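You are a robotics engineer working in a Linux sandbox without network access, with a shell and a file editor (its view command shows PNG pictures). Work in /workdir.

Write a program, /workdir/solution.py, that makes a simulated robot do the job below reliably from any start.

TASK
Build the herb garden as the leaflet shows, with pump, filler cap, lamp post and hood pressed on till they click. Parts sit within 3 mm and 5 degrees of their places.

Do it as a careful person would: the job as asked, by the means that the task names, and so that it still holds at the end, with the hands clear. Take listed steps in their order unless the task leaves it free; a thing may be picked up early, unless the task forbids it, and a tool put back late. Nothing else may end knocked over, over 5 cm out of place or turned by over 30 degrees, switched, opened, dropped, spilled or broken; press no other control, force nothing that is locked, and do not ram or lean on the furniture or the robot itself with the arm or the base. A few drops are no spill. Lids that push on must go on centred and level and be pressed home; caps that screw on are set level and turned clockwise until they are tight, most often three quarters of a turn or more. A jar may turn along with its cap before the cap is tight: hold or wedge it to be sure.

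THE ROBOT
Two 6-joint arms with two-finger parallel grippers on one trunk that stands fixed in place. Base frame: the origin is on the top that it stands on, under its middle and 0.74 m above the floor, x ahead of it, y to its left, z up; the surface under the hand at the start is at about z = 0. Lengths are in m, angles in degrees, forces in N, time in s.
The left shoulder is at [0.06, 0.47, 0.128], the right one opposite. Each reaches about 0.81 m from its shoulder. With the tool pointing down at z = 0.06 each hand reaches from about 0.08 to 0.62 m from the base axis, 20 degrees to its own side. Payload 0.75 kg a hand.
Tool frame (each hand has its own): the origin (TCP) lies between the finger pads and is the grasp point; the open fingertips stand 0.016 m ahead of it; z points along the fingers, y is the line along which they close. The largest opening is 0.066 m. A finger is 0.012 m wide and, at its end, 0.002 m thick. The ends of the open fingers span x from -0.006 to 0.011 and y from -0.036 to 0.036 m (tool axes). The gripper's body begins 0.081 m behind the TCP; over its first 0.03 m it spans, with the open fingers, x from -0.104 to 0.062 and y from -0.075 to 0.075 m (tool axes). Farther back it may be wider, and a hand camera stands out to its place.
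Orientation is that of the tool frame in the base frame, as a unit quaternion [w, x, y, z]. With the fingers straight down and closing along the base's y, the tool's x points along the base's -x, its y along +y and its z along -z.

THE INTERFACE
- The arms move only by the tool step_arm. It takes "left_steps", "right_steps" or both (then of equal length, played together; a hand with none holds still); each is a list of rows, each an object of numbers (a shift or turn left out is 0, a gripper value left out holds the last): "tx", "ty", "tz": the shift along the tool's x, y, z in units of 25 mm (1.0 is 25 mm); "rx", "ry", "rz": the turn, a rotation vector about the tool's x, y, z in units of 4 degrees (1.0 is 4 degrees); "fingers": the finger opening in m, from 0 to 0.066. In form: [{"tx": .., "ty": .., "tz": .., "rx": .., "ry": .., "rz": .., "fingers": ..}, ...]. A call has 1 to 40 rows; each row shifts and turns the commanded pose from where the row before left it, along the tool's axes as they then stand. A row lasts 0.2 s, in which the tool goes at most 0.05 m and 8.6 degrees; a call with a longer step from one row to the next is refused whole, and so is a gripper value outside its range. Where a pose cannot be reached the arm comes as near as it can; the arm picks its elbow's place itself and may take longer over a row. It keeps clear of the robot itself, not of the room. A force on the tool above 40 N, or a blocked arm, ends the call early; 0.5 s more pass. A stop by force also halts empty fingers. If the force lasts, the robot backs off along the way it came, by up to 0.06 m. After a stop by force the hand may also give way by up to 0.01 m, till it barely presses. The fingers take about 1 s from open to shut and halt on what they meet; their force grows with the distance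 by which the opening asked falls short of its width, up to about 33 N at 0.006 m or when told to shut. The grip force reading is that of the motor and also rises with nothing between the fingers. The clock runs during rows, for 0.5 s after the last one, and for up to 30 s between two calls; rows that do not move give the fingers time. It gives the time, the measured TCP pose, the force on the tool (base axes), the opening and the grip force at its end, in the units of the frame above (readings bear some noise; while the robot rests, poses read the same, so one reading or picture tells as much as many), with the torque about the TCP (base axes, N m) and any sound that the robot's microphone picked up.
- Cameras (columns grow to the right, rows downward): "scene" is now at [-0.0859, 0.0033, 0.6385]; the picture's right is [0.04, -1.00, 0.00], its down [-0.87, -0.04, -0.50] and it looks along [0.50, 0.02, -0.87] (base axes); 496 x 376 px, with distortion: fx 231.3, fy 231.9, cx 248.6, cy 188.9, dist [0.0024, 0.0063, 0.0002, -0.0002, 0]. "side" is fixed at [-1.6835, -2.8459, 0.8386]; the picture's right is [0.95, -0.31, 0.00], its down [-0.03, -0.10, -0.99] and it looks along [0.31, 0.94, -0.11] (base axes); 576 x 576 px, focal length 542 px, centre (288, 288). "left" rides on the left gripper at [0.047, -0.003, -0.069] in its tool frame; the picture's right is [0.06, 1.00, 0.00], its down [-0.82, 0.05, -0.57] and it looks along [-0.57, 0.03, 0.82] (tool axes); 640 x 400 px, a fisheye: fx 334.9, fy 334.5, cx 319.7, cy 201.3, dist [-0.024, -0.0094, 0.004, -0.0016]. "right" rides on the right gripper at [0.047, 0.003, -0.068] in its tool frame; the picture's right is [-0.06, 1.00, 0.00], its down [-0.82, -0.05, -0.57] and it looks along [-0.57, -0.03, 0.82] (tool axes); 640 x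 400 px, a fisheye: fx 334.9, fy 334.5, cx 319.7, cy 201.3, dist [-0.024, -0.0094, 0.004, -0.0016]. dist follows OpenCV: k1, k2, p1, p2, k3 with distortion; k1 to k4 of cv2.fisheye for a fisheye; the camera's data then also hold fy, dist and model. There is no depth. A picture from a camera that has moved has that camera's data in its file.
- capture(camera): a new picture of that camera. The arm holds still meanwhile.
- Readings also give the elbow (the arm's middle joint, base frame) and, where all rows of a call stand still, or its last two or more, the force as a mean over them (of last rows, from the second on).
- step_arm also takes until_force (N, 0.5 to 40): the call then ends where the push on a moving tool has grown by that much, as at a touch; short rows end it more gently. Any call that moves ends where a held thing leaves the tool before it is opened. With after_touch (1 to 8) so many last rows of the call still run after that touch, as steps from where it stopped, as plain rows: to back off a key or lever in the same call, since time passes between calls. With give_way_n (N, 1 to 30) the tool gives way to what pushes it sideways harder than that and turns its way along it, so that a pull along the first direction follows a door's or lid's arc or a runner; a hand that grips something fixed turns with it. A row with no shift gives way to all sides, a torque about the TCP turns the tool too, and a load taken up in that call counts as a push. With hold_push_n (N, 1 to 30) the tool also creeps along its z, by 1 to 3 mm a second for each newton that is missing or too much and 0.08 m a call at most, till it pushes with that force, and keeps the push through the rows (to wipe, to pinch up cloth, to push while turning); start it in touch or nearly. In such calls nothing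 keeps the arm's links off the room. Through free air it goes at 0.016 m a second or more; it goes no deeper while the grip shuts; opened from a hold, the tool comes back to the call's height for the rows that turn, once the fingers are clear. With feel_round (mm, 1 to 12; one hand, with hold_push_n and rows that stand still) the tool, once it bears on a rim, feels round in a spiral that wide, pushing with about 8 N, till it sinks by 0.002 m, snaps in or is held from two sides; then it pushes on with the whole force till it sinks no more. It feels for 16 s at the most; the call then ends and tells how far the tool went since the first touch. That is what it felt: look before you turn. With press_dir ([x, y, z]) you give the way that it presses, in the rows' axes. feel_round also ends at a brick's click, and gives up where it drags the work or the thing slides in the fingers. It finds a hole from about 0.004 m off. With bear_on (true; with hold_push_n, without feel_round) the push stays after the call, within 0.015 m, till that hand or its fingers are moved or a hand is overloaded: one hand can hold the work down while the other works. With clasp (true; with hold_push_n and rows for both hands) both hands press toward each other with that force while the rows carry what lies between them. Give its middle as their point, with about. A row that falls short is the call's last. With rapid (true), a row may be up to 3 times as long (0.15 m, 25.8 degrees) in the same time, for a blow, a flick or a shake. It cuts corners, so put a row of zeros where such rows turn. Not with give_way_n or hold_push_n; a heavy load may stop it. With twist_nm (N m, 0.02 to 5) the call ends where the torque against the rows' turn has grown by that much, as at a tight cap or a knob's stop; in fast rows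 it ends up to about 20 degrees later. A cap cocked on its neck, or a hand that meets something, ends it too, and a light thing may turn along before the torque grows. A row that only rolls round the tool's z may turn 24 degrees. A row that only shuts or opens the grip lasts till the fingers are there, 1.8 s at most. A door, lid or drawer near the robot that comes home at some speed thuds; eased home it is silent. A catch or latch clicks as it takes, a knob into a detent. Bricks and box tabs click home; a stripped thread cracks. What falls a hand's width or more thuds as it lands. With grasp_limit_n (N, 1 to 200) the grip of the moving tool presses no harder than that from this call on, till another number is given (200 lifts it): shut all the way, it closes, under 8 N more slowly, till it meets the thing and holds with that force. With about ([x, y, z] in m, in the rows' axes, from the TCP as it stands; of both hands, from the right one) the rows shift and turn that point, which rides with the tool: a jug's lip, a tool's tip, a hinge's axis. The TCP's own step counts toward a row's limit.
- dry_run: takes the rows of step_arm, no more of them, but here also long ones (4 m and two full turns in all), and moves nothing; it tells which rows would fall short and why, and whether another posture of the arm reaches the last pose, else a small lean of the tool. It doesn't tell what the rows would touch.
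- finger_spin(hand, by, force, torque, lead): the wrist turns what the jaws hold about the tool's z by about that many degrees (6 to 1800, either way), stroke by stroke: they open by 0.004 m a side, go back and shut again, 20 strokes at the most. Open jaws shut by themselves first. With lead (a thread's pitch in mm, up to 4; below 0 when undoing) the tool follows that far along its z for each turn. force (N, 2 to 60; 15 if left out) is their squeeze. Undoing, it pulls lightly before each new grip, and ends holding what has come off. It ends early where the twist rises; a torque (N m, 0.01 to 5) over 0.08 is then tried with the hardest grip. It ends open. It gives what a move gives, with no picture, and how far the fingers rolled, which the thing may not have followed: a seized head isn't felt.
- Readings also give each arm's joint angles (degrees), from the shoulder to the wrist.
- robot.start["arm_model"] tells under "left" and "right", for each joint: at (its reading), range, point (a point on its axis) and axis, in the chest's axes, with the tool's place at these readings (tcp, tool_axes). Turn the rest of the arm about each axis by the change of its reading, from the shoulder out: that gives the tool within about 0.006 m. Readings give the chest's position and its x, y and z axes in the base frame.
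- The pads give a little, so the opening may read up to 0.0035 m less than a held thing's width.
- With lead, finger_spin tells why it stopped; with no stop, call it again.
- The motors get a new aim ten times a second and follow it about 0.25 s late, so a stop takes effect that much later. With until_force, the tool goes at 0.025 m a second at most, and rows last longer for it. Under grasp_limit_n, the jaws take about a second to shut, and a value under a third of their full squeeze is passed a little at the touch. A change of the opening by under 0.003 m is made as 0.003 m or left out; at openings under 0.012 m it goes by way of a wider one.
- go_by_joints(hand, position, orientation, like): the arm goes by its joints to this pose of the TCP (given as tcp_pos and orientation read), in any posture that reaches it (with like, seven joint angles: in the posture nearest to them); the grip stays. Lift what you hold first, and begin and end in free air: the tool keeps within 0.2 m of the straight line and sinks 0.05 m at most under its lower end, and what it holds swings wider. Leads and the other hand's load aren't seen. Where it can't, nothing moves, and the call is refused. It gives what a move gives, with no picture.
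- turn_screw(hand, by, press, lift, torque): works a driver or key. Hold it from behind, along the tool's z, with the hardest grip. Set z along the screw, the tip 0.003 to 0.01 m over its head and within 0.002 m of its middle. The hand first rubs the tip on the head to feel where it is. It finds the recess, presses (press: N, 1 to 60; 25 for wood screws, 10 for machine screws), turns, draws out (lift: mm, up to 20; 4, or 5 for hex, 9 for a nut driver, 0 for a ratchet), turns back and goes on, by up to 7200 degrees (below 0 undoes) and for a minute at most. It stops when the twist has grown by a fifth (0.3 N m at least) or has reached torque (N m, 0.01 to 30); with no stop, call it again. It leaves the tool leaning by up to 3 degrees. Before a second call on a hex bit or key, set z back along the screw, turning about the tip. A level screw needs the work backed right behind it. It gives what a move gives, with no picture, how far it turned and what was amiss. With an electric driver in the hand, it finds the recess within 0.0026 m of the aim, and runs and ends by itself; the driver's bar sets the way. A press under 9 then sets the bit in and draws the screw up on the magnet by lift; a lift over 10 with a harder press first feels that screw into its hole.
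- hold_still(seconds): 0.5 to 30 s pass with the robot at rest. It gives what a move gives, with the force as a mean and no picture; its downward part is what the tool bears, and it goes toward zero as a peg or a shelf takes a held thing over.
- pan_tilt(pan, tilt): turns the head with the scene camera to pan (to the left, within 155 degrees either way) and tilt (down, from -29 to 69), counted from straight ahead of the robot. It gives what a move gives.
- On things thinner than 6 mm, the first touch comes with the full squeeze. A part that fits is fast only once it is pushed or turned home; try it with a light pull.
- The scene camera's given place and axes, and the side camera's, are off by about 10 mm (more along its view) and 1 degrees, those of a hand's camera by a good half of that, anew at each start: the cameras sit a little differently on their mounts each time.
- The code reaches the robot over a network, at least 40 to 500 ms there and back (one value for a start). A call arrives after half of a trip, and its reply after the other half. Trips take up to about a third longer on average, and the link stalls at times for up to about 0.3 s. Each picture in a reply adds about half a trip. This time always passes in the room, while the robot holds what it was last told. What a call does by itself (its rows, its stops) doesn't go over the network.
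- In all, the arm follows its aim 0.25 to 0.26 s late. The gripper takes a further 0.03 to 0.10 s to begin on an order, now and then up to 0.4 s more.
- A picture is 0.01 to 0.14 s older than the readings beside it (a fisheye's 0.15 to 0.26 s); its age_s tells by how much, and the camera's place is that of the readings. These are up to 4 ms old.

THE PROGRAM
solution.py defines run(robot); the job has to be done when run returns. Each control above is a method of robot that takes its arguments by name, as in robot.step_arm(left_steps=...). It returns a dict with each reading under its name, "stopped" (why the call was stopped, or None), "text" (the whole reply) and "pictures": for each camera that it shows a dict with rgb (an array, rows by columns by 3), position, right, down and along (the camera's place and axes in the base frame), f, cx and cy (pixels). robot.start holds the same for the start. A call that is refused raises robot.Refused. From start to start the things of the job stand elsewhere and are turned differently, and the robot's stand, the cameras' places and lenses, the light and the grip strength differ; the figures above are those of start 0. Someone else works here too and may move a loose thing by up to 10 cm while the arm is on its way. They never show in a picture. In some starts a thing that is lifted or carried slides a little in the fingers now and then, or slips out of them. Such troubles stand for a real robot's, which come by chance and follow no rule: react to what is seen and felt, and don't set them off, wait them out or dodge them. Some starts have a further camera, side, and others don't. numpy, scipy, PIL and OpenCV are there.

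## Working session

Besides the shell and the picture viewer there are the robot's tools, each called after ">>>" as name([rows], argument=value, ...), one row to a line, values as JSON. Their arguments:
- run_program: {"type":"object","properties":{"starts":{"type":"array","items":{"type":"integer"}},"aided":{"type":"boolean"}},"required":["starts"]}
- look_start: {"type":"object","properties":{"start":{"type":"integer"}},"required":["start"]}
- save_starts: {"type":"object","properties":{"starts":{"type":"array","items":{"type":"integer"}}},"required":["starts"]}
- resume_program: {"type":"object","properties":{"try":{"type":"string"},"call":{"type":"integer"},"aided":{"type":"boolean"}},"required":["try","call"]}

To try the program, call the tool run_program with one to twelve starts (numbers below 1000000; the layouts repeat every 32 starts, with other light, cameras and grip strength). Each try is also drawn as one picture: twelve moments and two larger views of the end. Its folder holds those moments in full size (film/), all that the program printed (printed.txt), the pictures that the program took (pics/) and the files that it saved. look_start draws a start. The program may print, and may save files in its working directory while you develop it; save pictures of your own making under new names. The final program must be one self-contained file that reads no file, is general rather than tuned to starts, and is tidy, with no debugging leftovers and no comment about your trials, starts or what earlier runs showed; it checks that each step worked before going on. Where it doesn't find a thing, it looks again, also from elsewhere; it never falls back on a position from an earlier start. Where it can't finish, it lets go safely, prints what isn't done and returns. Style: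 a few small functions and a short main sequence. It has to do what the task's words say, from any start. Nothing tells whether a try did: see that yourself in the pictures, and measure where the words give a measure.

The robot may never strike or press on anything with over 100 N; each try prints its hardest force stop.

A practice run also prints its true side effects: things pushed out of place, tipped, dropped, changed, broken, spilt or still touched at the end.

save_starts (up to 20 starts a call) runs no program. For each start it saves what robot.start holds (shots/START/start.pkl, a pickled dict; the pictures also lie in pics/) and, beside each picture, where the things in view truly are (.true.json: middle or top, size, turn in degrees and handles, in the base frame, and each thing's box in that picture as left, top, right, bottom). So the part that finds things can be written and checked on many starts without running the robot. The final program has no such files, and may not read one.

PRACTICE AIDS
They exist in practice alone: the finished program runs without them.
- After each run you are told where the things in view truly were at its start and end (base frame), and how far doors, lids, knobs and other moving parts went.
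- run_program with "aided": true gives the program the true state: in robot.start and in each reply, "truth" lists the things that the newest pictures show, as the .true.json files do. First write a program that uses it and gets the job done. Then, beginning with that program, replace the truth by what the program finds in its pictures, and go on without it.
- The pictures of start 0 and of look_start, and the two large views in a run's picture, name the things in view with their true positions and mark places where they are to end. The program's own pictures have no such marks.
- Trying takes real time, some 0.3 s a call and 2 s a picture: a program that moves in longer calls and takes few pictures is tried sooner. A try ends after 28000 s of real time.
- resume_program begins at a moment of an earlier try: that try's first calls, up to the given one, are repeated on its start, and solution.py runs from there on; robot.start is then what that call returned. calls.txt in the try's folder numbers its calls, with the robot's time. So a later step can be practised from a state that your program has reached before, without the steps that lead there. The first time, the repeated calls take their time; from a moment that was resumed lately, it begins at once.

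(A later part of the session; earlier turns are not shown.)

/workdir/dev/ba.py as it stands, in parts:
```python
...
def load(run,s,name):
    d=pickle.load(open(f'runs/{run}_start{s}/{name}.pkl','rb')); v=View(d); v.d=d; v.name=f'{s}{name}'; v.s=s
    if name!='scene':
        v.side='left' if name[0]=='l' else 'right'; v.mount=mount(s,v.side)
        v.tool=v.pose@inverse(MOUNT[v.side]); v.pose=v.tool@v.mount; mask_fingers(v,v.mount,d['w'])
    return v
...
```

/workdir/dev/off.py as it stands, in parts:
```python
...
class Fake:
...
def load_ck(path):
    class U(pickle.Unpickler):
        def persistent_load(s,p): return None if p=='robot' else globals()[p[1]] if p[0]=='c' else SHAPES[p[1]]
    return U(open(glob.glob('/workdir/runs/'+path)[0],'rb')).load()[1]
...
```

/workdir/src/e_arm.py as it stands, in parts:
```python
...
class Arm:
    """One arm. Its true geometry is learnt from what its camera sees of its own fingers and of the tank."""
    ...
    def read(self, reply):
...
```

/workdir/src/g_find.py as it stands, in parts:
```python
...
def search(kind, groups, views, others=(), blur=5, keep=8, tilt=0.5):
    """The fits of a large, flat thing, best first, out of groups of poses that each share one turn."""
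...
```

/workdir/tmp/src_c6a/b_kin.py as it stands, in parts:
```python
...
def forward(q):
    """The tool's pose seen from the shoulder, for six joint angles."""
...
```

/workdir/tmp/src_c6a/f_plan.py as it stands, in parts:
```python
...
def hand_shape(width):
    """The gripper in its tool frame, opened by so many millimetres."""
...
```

View /workdir/tmp/a.png

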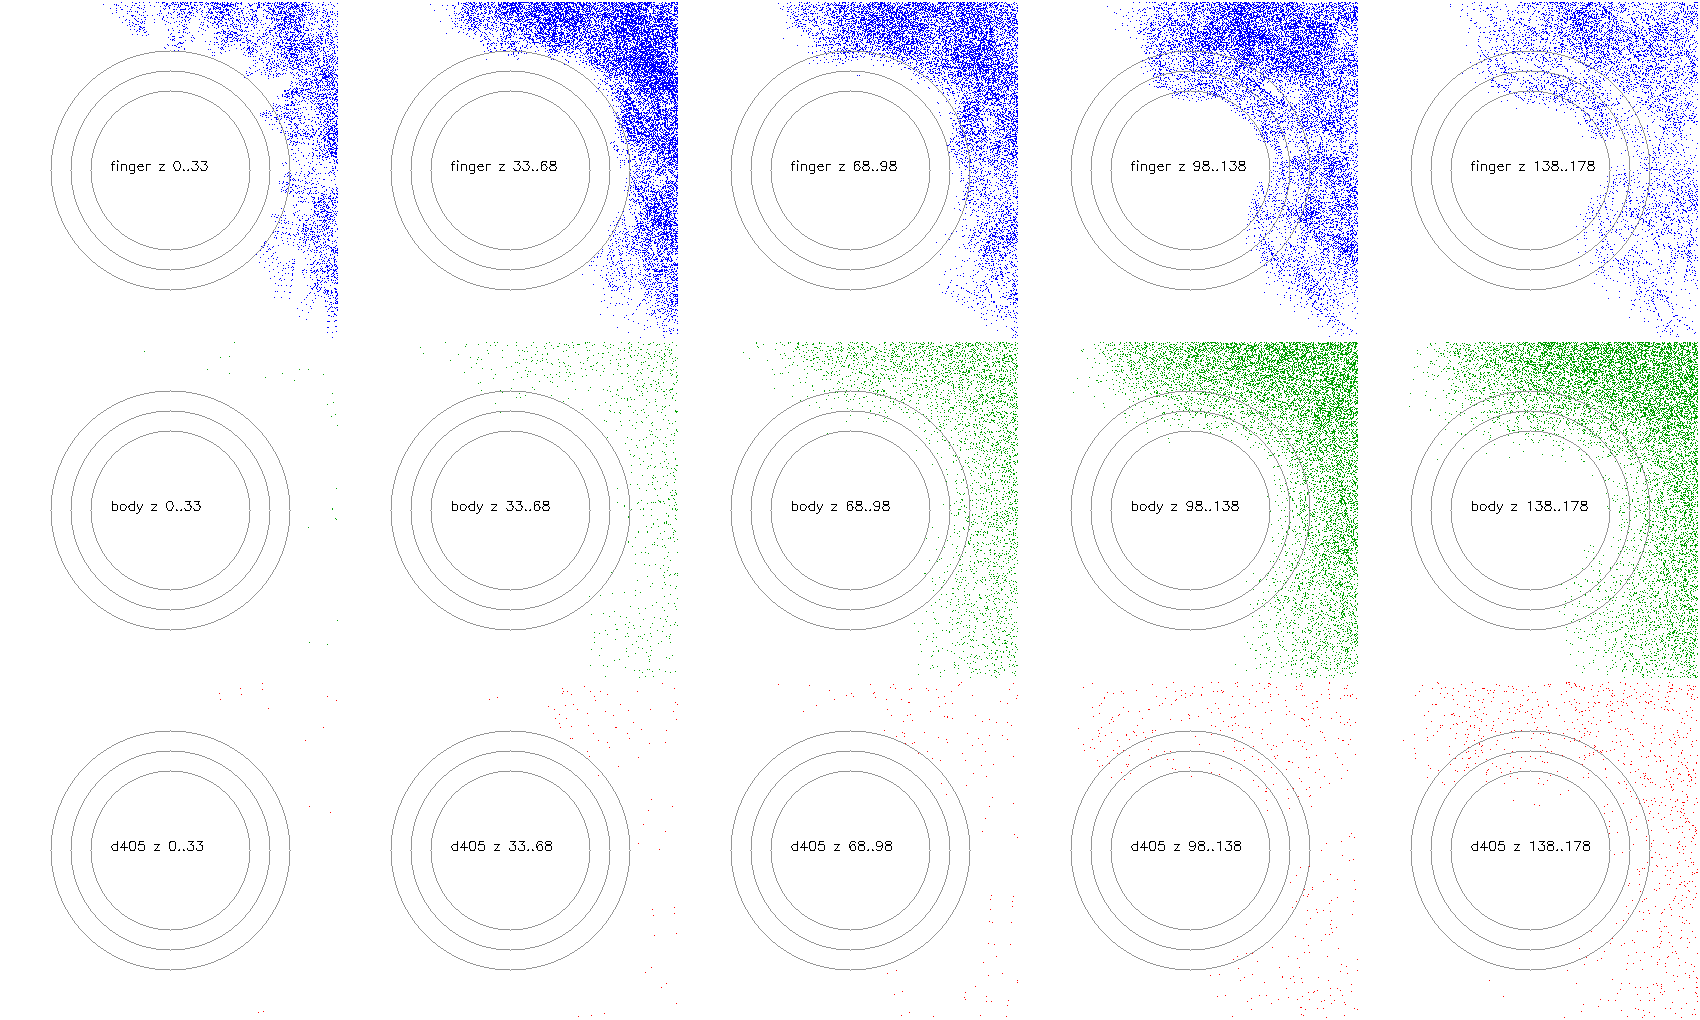

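```bash
cd /workdir; cat > dev/u9.py <<'E'
exec(open('/workdir/dev/off.py').read())
import re
D=pickle.load(open('/workdir/runs/019_start4/dry.pkl','rb')); a=Arm(Fake(4),'left')
bad=np.array(['short' in t for q,t in D]); Q=np.array([q for q,t in D]); short=np.array([float(re.search(r'short by ([\d.]+)',t).group(1)) if 'short' in t else 0 for q,t in D])
def dense(S):
    return S.skin
def boxpts(x0,x1,y0,y1,z0,z1):
    g=np.stack(np.meshgrid(np.linspace(x0,x1,9),np.linspace(y0,y1,15),np.linspace(z0,z1,5)),-1).reshape(-1,3); return g/1000
T=np.array([forward(q) for q in Q])
def dist(P,R,H,R2=70,H2=165):
    W=(np.einsum('nij,kj->nki',T[:,:3,:3],P)+T[:,None,:3,3])*1000+[0,0,128]; r=np.hypot(W[...,0],W[...,1])
    f=lambda R,H:np.hypot(np.maximum(r-R,0),np.maximum(W[...,2]-H,0))+np.minimum(np.maximum(r-R,W[...,2]-H),0)
    return np.minimum(f(R,H),f(R2,H2)).min(1)
ok=~(bad&(np.hypot(T[:,0,3],T[:,1,3])>0.24))
for name,P in (('mine',hand_shape(40).skin),('open',hand_shape(66).skin),('box',np.vstack([hand_shape(40).skin,boxpts(-36,36,-75,75,-115,-56)])),('box2',np.vstack([hand_shape(40).skin,boxpts(-36,36,-75,75,-115,-70)]))):
  for R in (105,112):
    for H in (80,95,110):
      for R2 in (60,75,85):
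        d=dist(P,R,H,R2); best=min((int((bad&ok&(d>t)).sum()+(~bad&(d<=t)).sum()),t) for t in range(-10,30))
        if best[0]<42: print(name,R,H,R2,best,'max bad',np.sort(d[bad&ok])[-5:].round(),'good lost at that',(d[~bad]<np.sort(d[bad&ok])[-3]).sum(),d[[9,14]].round())
E
python3 dev/u9.py
```

```text
mine 112 80 60 (35, -1) max bad [ 3.  4.  6.  6. 15.] good lost at that 60 [-1. -1.]
box2 112 80 60 (39, -2) max bad [ 3.  3.  4.  6. 12.] good lost at that 60 [-4. -4.]
```

```bash
cd /workdir; cat >> dev/u9.py <<'E'
print('----')
e4=load_ck('012_start4/ck_s*1.pkl').arms[0].errors[:6]; e40=load_ck('016_start40/ck_s-1.pkl').arms[0].errors[:6]; print(e4,e40)
for nm,e in (('nominal',0*e4),('start4',e4),('start40',e40)):
    T=np.array([forward(q+e) for q in Q])
    for R,H in ((108,80),(112,75),(112,80),(112,85),(116,80)):
        d=dist(hand_shape(40).skin,R,H,60); print(nm,R,H,min((int((bad&ok&(d>t)).sum()+(~bad&(d<=t)).sum()),t) for t in range(-10,30)),np.sort(d[bad&ok])[-5:].round(),d[5:10].round())
E
python3 dev/u9.py | sed -n '/----/,$p'; cat dev/p7.py
```

```text
----
# offline plan test on true layouts
exec(open('/workdir/dev/off.py').read()); exec(open('/workdir/dev/aid.py').read())
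def take(b,plan,part):
    arm=plan.arm; b.call_on(arm); arm.width=opening_for(plan.grip); b.move(arm,arm.joints_for(shift(z=HOVER)@part.pose@plan.grip.pose)); arm.load=part; arm.held=inverse(plan.grip.pose); arm.width=plan.grip.width
def fin(b,arm,goal,h,drop):
    b.move(arm,arm.joints_for(shift(z=h)@goal@inverse(arm.held))); arm.load.pose=shift(z=-drop)@goal; arm.load=None; arm.width=min(OPEN,arm.width+0.012); arm.q=arm.joints_for(shift(z=HOVER)@goal@inverse(arm.held)) if arm.joints_for(shift(z=HOVER)@goal@inverse(arm.held)) is not None else arm.q
def put_in(b,plan,seat,drop): fin(b,plan.arm,plan.goal,seat.depth/1000-drop+0.02,drop)
def set_down(b,plan): fin(b,plan.arm,plan.goal,0.03,0)
def follow(s,path,*a,**k): s.q=path[-1]
Arm.follow=follow
HOODS={1:(0.3,-0.42,110),5:(0.36,-0.42,-140),8:(0.42,-0.42,-140),10:(0.45,-0.37,-105),11:(0.345,-0.39,-80),16:(0.33,-0.39,-100),17:(0.45,-0.40,-95),18:(0.42,-0.43,-60),20:(0.3,-0.41,-70),21:(0.31,-0.41,-53),28:(0.47,-0.4,-90),29:(0.345,-0.4,-90),31:(0.3,-0.41,-60)}
for s in map(int,sys.argv[1:]):
    truth=json.load(open(glob.glob(f'/workdir/shots/{s}/pics/*scene.true.json')[0])); truth=truth if isinstance(truth,list) else truth['things']
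    b=Bench(Fake(s)); f=[t for t in truth if t['name']=='level float'][0]['centre']
    tank=b.add('tank',shift(f[0]-0.1553,f[1]-0.300,BOARD_TOP)); b.built=[tank]
    b.add('board',tank.pose@shift(0.0902,-0.0053,-BOARD_TOP)); b.add('leaflet',shift(0.52,tank.pose[1,3],0))
    for t in truth:
        if 'lamp' not in t['name']: b.add(*true_pose(t))
    b.add('stand',b.the('float').pose)
    b.add('post',shift(0.2195,tank.pose[1,3]-0.275,0.028)@turn(Y,90))
    x,y,yaw=HOODS.get(s,(0.345,-0.40+tank.pose[1,3],90)); b.add('hood',shift(x,y,0.018)@turn(Z,yaw)@shift(0.076))
    out=[]; t0=time.process_time()
    def note(*a):
        if a[0]=='route': out.append('r%.0f/%d'%(a[1]*1000,a[2]))
        elif 'rest' in a[0]: out.append('rest-%s(%.0f>%.0f)'%(a[1],a[5],a[9]))
        elif a[10]>4: out.append('%s cost %.1f'%(a[1],a[10]))
    for seat in SEATS:
        for k in range(4):
            try: work_on(b,seat)
            except Trouble as e:
                out.append('!!'+str(e)); 
                for a in b.arms: a.load=None
                break
            except Exception as e: out.append('!!'+repr(e)); break
            p=part_in(b,seat)
            if p: b.built.append(p); break
        else: out.append('!!loop '+seat.kind)
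        if out and out[-1].startswith('!!'): break
    print(s,b.missing(),'%.0fs'%(time.process_time()-t0),*out,flush=True)Traceback (most recent call last):
  File "/workdir/dev/u9.py", line 22, in <module>
    e4=load_ck('012_start4/ck_s*1.pkl').arms[0].errors[:6]; e40=load_ck('016_start40/ck_s-1.pkl').arms[0].errors[:6]; print(e4,e40)
       ~~~~~~~^^^^^^^^^^^^^^^^^^^^^^^^^
  File "<string>", line 42, in load_ck
IndexError: list index out of range
```

```bash
cd /workdir; ls; wc -l src/*; cat dev/mk
```

```text
__pycache__
dev
pics
runs
shots
solution.py
src
start0
tmp
   66 src/a_geom.py
   54 src/b_kin.py
  272 src/c_view.py
   76 src/d_parts.py
  221 src/e_arm.py
  284 src/f_plan.py
  309 src/g_find.py
  161 src/h_job.py
  254 src/i_work.py
   77 src/j_main.py
 1774 total
#!/bin/bash
# mk            -> fresh logged build;  mk RUN i -> resume after seat i
cd /workdir; if [ -n "$1" ]; then echo "def run(robot): resumed(robot,'$1',$2)" > dev/r.py; grep "CHECKPOINT s$2\$" runs/$1/log.txt; else : > dev/r.py; fi
dev/build.sh dev/head.py dev/aid.py dev/x5.py dev/r.py
```

```bash
cd /workdir; cat src/a_geom.py src/b_kin.py src/c_view.py
```

```text
import math
import re
from collections import namedtuple
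from functools import lru_cache

import numpy as np
import cv2
from numpy.linalg import inv as inverse
from scipy.ndimage import gaussian_filter, maximum_filter
from scipy.spatial.transform import Rotation

X, Y, Z = np.eye(3)


# ---------------------------------------------------------------- poses

def unit(v):
    v = np.asarray(v, float)
    return v / (np.linalg.norm(v, axis=-1, keepdims=True) + 1e-12)


def pose(position=(0, 0, 0), axes=None):
    T = np.eye(4)
    T[:3, 3] = position
    if axes is not None:
        T[:3, :3] = axes
    return T


def shift(x=0.0, y=0.0, z=0.0):
    return pose((x, y, z))


def turn(axis, degrees):
    k = unit(axis)
    K = np.array([[0, -k[2], k[1]], [k[2], 0, -k[0]], [-k[1], k[0], 0]])
    a = np.radians(degrees)
    return pose(axes=np.eye(3) + np.sin(a) * K + (1 - np.cos(a)) * K @ K)


def apply(T, points):
    return np.asarray(points) @ T[:3, :3].T + T[:3, 3]


def motion(step):
    """The pose for a shift (m) and a rotation vector (rad)."""
    return pose(step[:3], cv2.Rodrigues(np.array(step[3:6], float))[0])


def step_of(T):
    return np.r_[T[:3, 3], Rotation.from_matrix(T[:3, :3]).as_rotvec()]


def angle(u, v):
    return np.degrees(np.arccos(np.clip(unit(u) @ unit(v), -1, 1)))


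def heading(v):
    return np.degrees(np.arctan2(v[1], v[0]))


def frame(position, z, y):
    """The pose with this z axis and its y axis as near as can be to y."""
    z = unit(z)
    y = unit(y - (y @ z) * z)
    return pose(position, np.column_stack([np.cross(y, z), y, z]))


# ---------------------------------------------------------------- arm kinematics

UPPER_ARM, FOREARM, HAND = np.array([0.0595, 0, 0.3]), 0.3, 0.2
FLANGE = np.array([[0, 0, 1.0], [0, 1, 0], [-1, 0, 0]])
LOWEST = np.array([-165, -95, 12, -160, 14, -165.0])
HIGHEST = np.array([165, 66, 168, 160, 119, 165.0])


def spin(axis, degrees):
    """The rotation matrix about axis 0, 1 or 2."""
    c, s = math.cos(math.radians(degrees)), math.sin(math.radians(degrees))
    return np.array(([[1, 0, 0], [0, c, -s], [0, s, c]], [[c, 0, s], [0, 1, 0], [-s, 0, c]],
                     [[c, -s, 0], [s, c, 0], [0, 0, 1]])[axis])


def forward(q):
    """The tool's pose seen from the shoulder, for six joint angles."""
    R = spin(2, q[0]) @ spin(1, q[1])
    elbow = R @ UPPER_ARM
    R = R @ spin(1, q[2] - 90)
    wrist = elbow + FOREARM * R[:, 0]
    R = R @ spin(0, q[3]) @ spin(1, q[4]) @ spin(0, q[5]) @ FLANGE
    return pose(wrist + HAND * R[:, 2], R)


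def backward(T):
    """The joint angles for a tool pose seen from the shoulder, or None beyond reach."""
    x, y, z = T[:3, 3] - HAND * T[:3, 2]
    out, upper = math.hypot(x, y), math.hypot(UPPER_ARM[0], UPPER_ARM[2])
    span, crank = math.hypot(out, z), math.atan2(UPPER_ARM[0], UPPER_ARM[2])
    if not 0.1 < span < upper + FOREARM:
        return None
    rise = math.atan2(z, out) + math.acos((upper ** 2 + span ** 2 - FOREARM ** 2) / (2 * upper * span))
    bend = math.acos((upper ** 2 + FOREARM ** 2 - span ** 2) / (2 * upper * FOREARM))
    q = np.degrees([math.atan2(y, x), math.pi / 2 - crank - rise, crank + math.pi - bend])
    M = (spin(2, q[0]) @ spin(1, q[1] + q[2] - 90)).T @ T[:3, :3] @ FLANGE.T
    wrist = math.atan2(M[1, 0], -M[2, 0]), math.acos(max(-1, min(1, M[0, 0]))), math.atan2(M[0, 1], M[0, 2])
    return np.concatenate([q, np.degrees(wrist)])


def jacobian(q):
    """The tool's shift (m) and turn (rad) in base axes per degree of each joint."""
    T = forward(q)
    J = np.array([step_of(inverse(T) @ forward(q + 0.01 * e)) for e in np.eye(6)]).T / 0.01
    return np.vstack([T[:3, :3] @ J[:3], T[:3, :3] @ J[3:]])


def rows_along(path):
    """The rows of step_arm that lead the tool through these joint angles."""
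    poses = [forward(q) for q in path]
    steps = [step_of(inverse(a) @ b) / ([0.025] * 3 + [np.radians(4)] * 3) for a, b in zip(poses, poses[1:])]
    return [dict(zip(('tx', 'ty', 'tz', 'rx', 'ry', 'rz'), map(float, step))) for step in steps]


# ---------------------------------------------------------------- pictures

def sample(image, uv, mode=cv2.INTER_LINEAR):
    flat = np.asarray(uv, np.float32).reshape(-1, 2)
    padded = np.vstack([flat, np.zeros((1024 - len(flat) % 1024, 2), np.float32)]).reshape(-1, 1024, 2)
    values = cv2.remap(image, padded, None, mode, borderMode=cv2.BORDER_CONSTANT)
    return values.reshape((-1,) + image.shape[2:])[:len(flat)].reshape(np.shape(uv)[:-1] + image.shape[2:])


class View:
    """A picture with its camera's lens and pose; clear marks the pixels that show the room."""

    def __init__(self, picture):
        self.focal = np.array([picture['f'], picture.get('fy', picture['f'])])
        self.centre = np.array([picture['cx'], picture['cy']])
        self.fisheye = picture.get('model') == 'fisheye'
        self.bend = np.asarray(picture.get('dist', np.zeros(5)), float)
        self.pose = frame(picture['position'], picture['along'], np.array(picture['down'], float))
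        self.image = cv2.GaussianBlur(picture['rgb'].astype(np.float32), (0, 0), 0.8)
        self.clear = np.zeros(self.image.shape[:2], np.uint8)
        self.clear[3:-3, 3:-3] = 1
        if self.fisheye:
            row, column = np.indices(self.clear.shape)
            self.clear[np.hypot(column - self.centre[0], row - self.centre[1]) > 325] = 0

    @property
    def eye(self):
        return self.pose[:3, 3]

    def project(self, points):
        local = apply(inverse(self.pose), points)
        r, k = np.hypot(local[..., 0], local[..., 1]) + 1e-12, self.bend
        if self.fisheye:
            a = np.minimum(np.arctan2(r, local[..., 2]), 1.4)
            b = a * a
            a = a * (1 + b * (k[0] + b * (k[1] + b * (k[2] + b * k[3]))))
        else:
            a = np.minimum(r / np.maximum(local[..., 2], 1e-6), 2.2)
            a = a * (1 + a * a * (k[0] + a * a * k[1]))
        return self.centre + self.focal * local[..., :2] * (a / r)[..., None]

    def shows(self, uv):
        return sample(self.clear, uv, cv2.INTER_NEAREST) > 0

    def cover(self, outline, grow):
        """Marks what lies within this closed line of points as hidden."""
        points = np.vstack([np.linspace(a, b, 8) for a, b in zip(outline, np.roll(outline, -1, 0))])
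        uv = [self.project(points).round().astype(np.int32)]
        cv2.fillPoly(self.clear, uv, 0)
        cv2.polylines(self.clear, uv, True, 0, 2 * grow)

    def edge_maps(self, blur):
        """For eight directions, how near each pixel is to an edge that runs that way."""
        gx, gy = cv2.Sobel(self.image, -1, 1, 0, scale=0.125), cv2.Sobel(self.image, -1, 0, 1, scale=0.125)
        xx, yy, xy = (gx * gx).sum(2), (gy * gy).sum(2), (gx * gy).sum(2)
        size = np.sqrt(xx + yy)
        crisp = np.clip((size - cv2.blur(size, (9, 9)) - 0.7) / 3, 0, 1) * self.clear
        way = 0.5 * np.arctan2(2 * xy, xx - yy) + np.pi / 2
        disc = cv2.getStructuringElement(cv2.MORPH_ELLIPSE, (blur | 1, blur | 1))
        maps = [(255 * crisp * (np.abs(np.cos(way - k * np.pi / 8)) > 0.95)).astype(np.uint8) for k in range(8)]
        return np.array([cv2.blur(cv2.dilate(cv2.blur(m, (2, 2)), disc), (blur | 1, blur | 1)) for m in maps])


# ---------------------------------------------------------------- shapes

def rectangle(x0, x1, y0, y1, z):
    return np.array([[x0, y0, z], [x1, y0, z], [x1, y1, z], [x0, y1, z]]) / 1000


def circle(radius, z, x=0.0, y=0.0):
    a = np.arange(24) * np.pi / 12
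    return np.c_[x + radius * np.cos(a), y + radius * np.sin(a), np.full(24, z)] / 1000


class Shape:
    """Convex solids and the edges that they show, built from sizes in millimetres.

    The outline of a dark shape has to be so much darker inside; in a gloom under that brightness any edge will do."""

    def __init__(self, spacing, dark=0, gloom=60):
        self.spacing, self.dark, self.gloom = spacing / 1000, dark, gloom
        self.edges = np.zeros((0, 4, 3))
        self.sharp = np.zeros(0, bool)
        self.solids = []
        self.skin = np.zeros((0, 3))

    def edge(self, a, b, face, other_face, sharp=True):
        count = max(1, round(np.linalg.norm(b - a) / self.spacing))
        points = np.linspace(a, b, 2 * count + 1)[1::2]
        rest = np.broadcast_to([unit(b - a), face, other_face], (count, 3, 3))
        self.edges = np.concatenate([self.edges, np.concatenate([points[:, None], rest], 1)])
        self.sharp = np.r_[self.sharp, np.full(count, sharp)]

    def mark(self, ring, face=Z):
        for a, b in zip(ring, np.roll(ring, -1, 0)):
            self.edge(a, b, face, face)
        return self

    def bore(self, ring):
        """The mouth of a hole, of which only the near side shows well."""
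        for a, b in zip(ring, np.roll(ring, -1, 0)):
            self.edge(a, b, Z, unit(np.cross(Z, b - a)), sharp=False)
        return self

    def loft(self, low, high, drawn='low side high', solid=True):
        following = np.roll(np.arange(len(low)), -1)
        faces = unit(np.cross(low[following] - low, high - low))
        for i, j in enumerate(following):
            if 'low' in drawn:
                self.edge(low[i], low[j], faces[i], -Z)
            if 'high' in drawn:
                self.edge(high[i], high[j], faces[i], Z)
            if 'side' in drawn:
                self.edge(low[j], high[j], faces[i], faces[j], sharp=len(low) == 4)
        if solid:
            normals = np.vstack([faces, -Z, Z])
            self.solids.append((normals, (normals * np.vstack([low, low[0], high[0]])).sum(1)))
            for ring in np.linspace(low, high, 2 + int((high - low)[0, 2] / (4 * self.spacing))):
                self.skin = np.vstack([self.skin, self.dots(ring)])
        return self

    def dots(self, ring):
        if len(ring) > 8:
            return ring[::2]
        return np.vstack([np.linspace(a, b, 1 + int(np.linalg.norm(b - a) / (4 * self.spacing)), endpoint=False)
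                          for a, b in zip(ring, np.roll(ring, -1, 0))])

    def box(self, x0, x1, y0, y1, z0, z1, **how):
        return self.loft(rectangle(x0, x1, y0, y1, z0), rectangle(x0, x1, y0, y1, z1), **how)

    def cone(self, r0, r1, z0, z1, x=0.0, y=0.0, **how):
        return self.loft(circle(r0, z0, x, y), circle(r1, z1, x, y), **how)

    def distance(self, points):
        """How far the points are outside the shape at least; below zero inside it."""
        return np.min([(points @ normals.T - offsets).max(-1) for normals, offsets in self.solids], 0)

    def hides(self, eye, points, margin=-0.0004):
        hidden = np.zeros(len(points), bool)
        for normals, offsets in self.solids:
            rate = (points - eye) @ normals.T
            t = (offsets + margin - normals @ eye) / np.where(np.abs(rate) < 1e-12, 1e-12, rate)
            enter, leave = np.where(rate < 0, t, 0).max(1), np.where(rate >= 0, t, 1).min(1)
            hidden |= np.minimum(leave, 1) > np.maximum(enter, 0)
        return hidden

    def seen_from(self, eye):
        """The edge points in sight, their directions, and the outward directions of those on the outline."""
        front = np.einsum('nk,njk->nj', eye - self.edges[:, 0], self.edges[:, 2:]) > 0
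        outline = front[:, 0] != front[:, 1]
        chosen = np.flatnonzero(outline | (self.sharp & front.any(1)))
        chosen = chosen[~self.hides(eye, self.edges[chosen, 0])]
        edges = self.edges[chosen]
        return edges[:, 0], edges[:, 1], (edges[:, 2] + edges[:, 3]) * outline[chosen, None]


# ---------------------------------------------------------------- fitting shapes to pictures

Fit = namedtuple('Fit', 'pose information share count')


def in_sight(view, points, others):
    """Which of these points the view shows, with other things in the way."""
    seen = view.shows(view.project(points))
    if seen.any():
        middle = points[seen].mean(0) - view.eye
        width = np.linalg.norm(points[seen] - view.eye - middle, axis=1).max()
        for other in others:
            offset = other.middle - view.eye
            along = np.clip(offset @ middle / (middle @ middle), 0, 1)
            if np.linalg.norm(offset - along * middle) < other.radius + width:
                back = inverse(other.pose)
                seen &= ~other.shape.hides(apply(back, view.eye), apply(back, points))
    return seen


def edges_in_sight(shape, T, view, others=()):
    edges = shape.seen_from(apply(inverse(T), view.eye))
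    seen = in_sight(view, apply(T, edges[0]), others)
    return [values[seen] for values in edges]


def match_edges(view, shape, T, edges, reach):
    """Per edge point: its pixels per step of the pose, the pixels to the picture's edge, and that edge's strength."""
    points, tangents, outward = edges
    across = unit(np.cross(points - apply(inverse(T), view.eye), tangents))
    uv, ahead, aside = view.project(apply(T, [points, points + 1e-4 * tangents, points + 1e-4 * across]))
    along = unit(ahead - uv)
    normal = np.c_[along[:, 1], -along[:, 0]]
    scale = ((aside - uv) * normal).sum(1) / 1e-4
    offsets = np.arange(-reach - 2.0, reach + 3)
    line = uv[:, None] + offsets[:, None] * normal[:, None]
    before, middle, after = sample(view.image, [line + k * along[:, None] for k in (-1.5, 0, 1.5)])
    profile = (before + middle + after) / 3
    slope = (profile[:, 2:] - profile[:, :-2]) / 2
    size = np.linalg.norm(slope, axis=2)
    if shape.dark:
        way = np.sign((outward * across).sum(1) * scale)[:, None]
        gloomy = profile[:, 1:-1].mean(2) < shape.gloom
        size = np.where(way == 0, size, np.maximum(way * slope.mean(2) - shape.dark, size * gloomy))
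    a, b, c = size[:, :-2], size[:, 1:-1], size[:, 2:]
    slant = np.linalg.norm(after - before, axis=2)[:, 2:-2] / 3
    strength = np.maximum(b - slant, 0) * (b >= a) * (b > c) * view.shows(line[:, 2:-2])
    place = offsets[2:-2] + np.clip(0.5 * (a - c) / np.minimum(a - 2 * b + c, -1e-6), -0.5, 0.5)
    best = np.arange(len(points)), np.argmax(np.minimum(strength, 10) * np.exp(-(1.3 * place / reach) ** 2), 1)
    return scale[:, None] * np.c_[across, np.cross(points, across)], place[best], strength[best]


def doubt(shifts, turns):
    """The covariance of a pose, from its standard errors in millimetres and degrees."""
    return np.diag(np.r_[np.ones(3) * shifts * 0.001, np.ones(3) * np.radians(turns)] ** 2)


def carried(covariance, T):
    """The covariance of a pose, given that of another pose T that is fixed in its frame."""
    R = T[:3, :3]
    lever = np.block([[R, np.cross(np.eye(3), T[:3, 3]) @ R], [np.zeros((3, 3)), R]])
    return lever @ covariance @ lever.T


def fit(shape, guess, views, covariance, reaches=(8, 5, 3, 2), others=()):
    """The pose near the guess that lays the shape's edges on those of the pictures."""
    T, prior = guess, inverse(covariance)
    for reach in reaches:
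        shown = [(view, edges_in_sight(shape, T, view, others)) for view in views]
        matches = [match_edges(view, shape, T, edges, reach) for view, edges in shown if len(edges[0])]
        if not matches:
            return Fit(guess, np.zeros((6, 6)), 0.0, 0)
        J, miss, strength = (np.concatenate(values) for values in zip(*matches))
        step, pull = np.zeros(6), prior @ step_of(inverse(guess) @ T)
        for _ in range(3):
            weight = 0.7 * (strength > 1.5) * np.minimum(strength / 8, 1) / (1 + ((miss - J @ step) * 4 / reach) ** 2)
            information = J.T @ (J * weight[:, None])
            step = np.linalg.solve(information + prior, J.T @ (weight * miss) - pull)
        T = T @ motion(step)
    near = np.abs(miss - J @ step) < np.clip(0.0005 * np.linalg.norm(J[:, :3], axis=1), 1.2, 2)
    return Fit(T, information, float(np.mean(near & (strength > 1.5))), len(miss))


def edge_support(view, maps, edges, poses):
    """For many poses at once: how well these edge points lie on edges of the picture, and the share in view."""
    few = slice(None, None, 1 + len(edges[0]) // 120)
    ends = np.array([edges[0][few], edges[0][few] + 0.002 * edges[1][few]], np.float32)
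    support, shown = [], []
    for some in np.array_split(np.asarray(poses, np.float32), 1 + len(poses) // 500):
        uv, ahead = view.project(ends[:, None] @ some[:, :3, :3].transpose(0, 2, 1) + some[:, None, :3, 3])
        way = np.round(np.arctan2(*(ahead - uv).T[::-1]).T * 8 / np.pi).astype(int) % 8
        seen = view.shows(uv)
        column, row = (uv.round().astype(int) * seen[..., None]).transpose(2, 0, 1)
        support.append((maps[way, row, column] * seen).mean(1) / 255)
        shown.append(seen.mean(1))
    return np.concatenate(support), np.concatenate(shown)


def scatter(T, covariance, count):
    """Poses spread round T."""
    steps = np.random.default_rng(0).normal(size=(count, 6)) @ np.linalg.cholesky(covariance).T
    poses = np.tile(np.eye(4), (count, 1, 1))
    poses[:, :3, :3], poses[:, :3, 3] = Rotation.from_rotvec(steps[:, 3:]).as_matrix(), steps[:, :3]
    return T @ poses


def fit_from_afar(shape, guess, view, covariance, count=4000):
    """Like fit, for a guess that is too far off for the nearest edges to be the right ones."""
    poses = scatter(guess, covariance, count)
    support, shown = edge_support(view, view.edge_maps(15), shape.seen_from(apply(inverse(guess), view.eye)), poses)
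    starts = poses[np.argsort(-support / (shown + 0.3))[:10]]
    fits = [fit(shape, T, [view], covariance, (24, 16, 12, 8, 5, 3)) for T in starts]
    best = max(fits, key=lambda found: found.share * found.count ** 0.3)
    return fit(shape, best.pose, [view], covariance)
```

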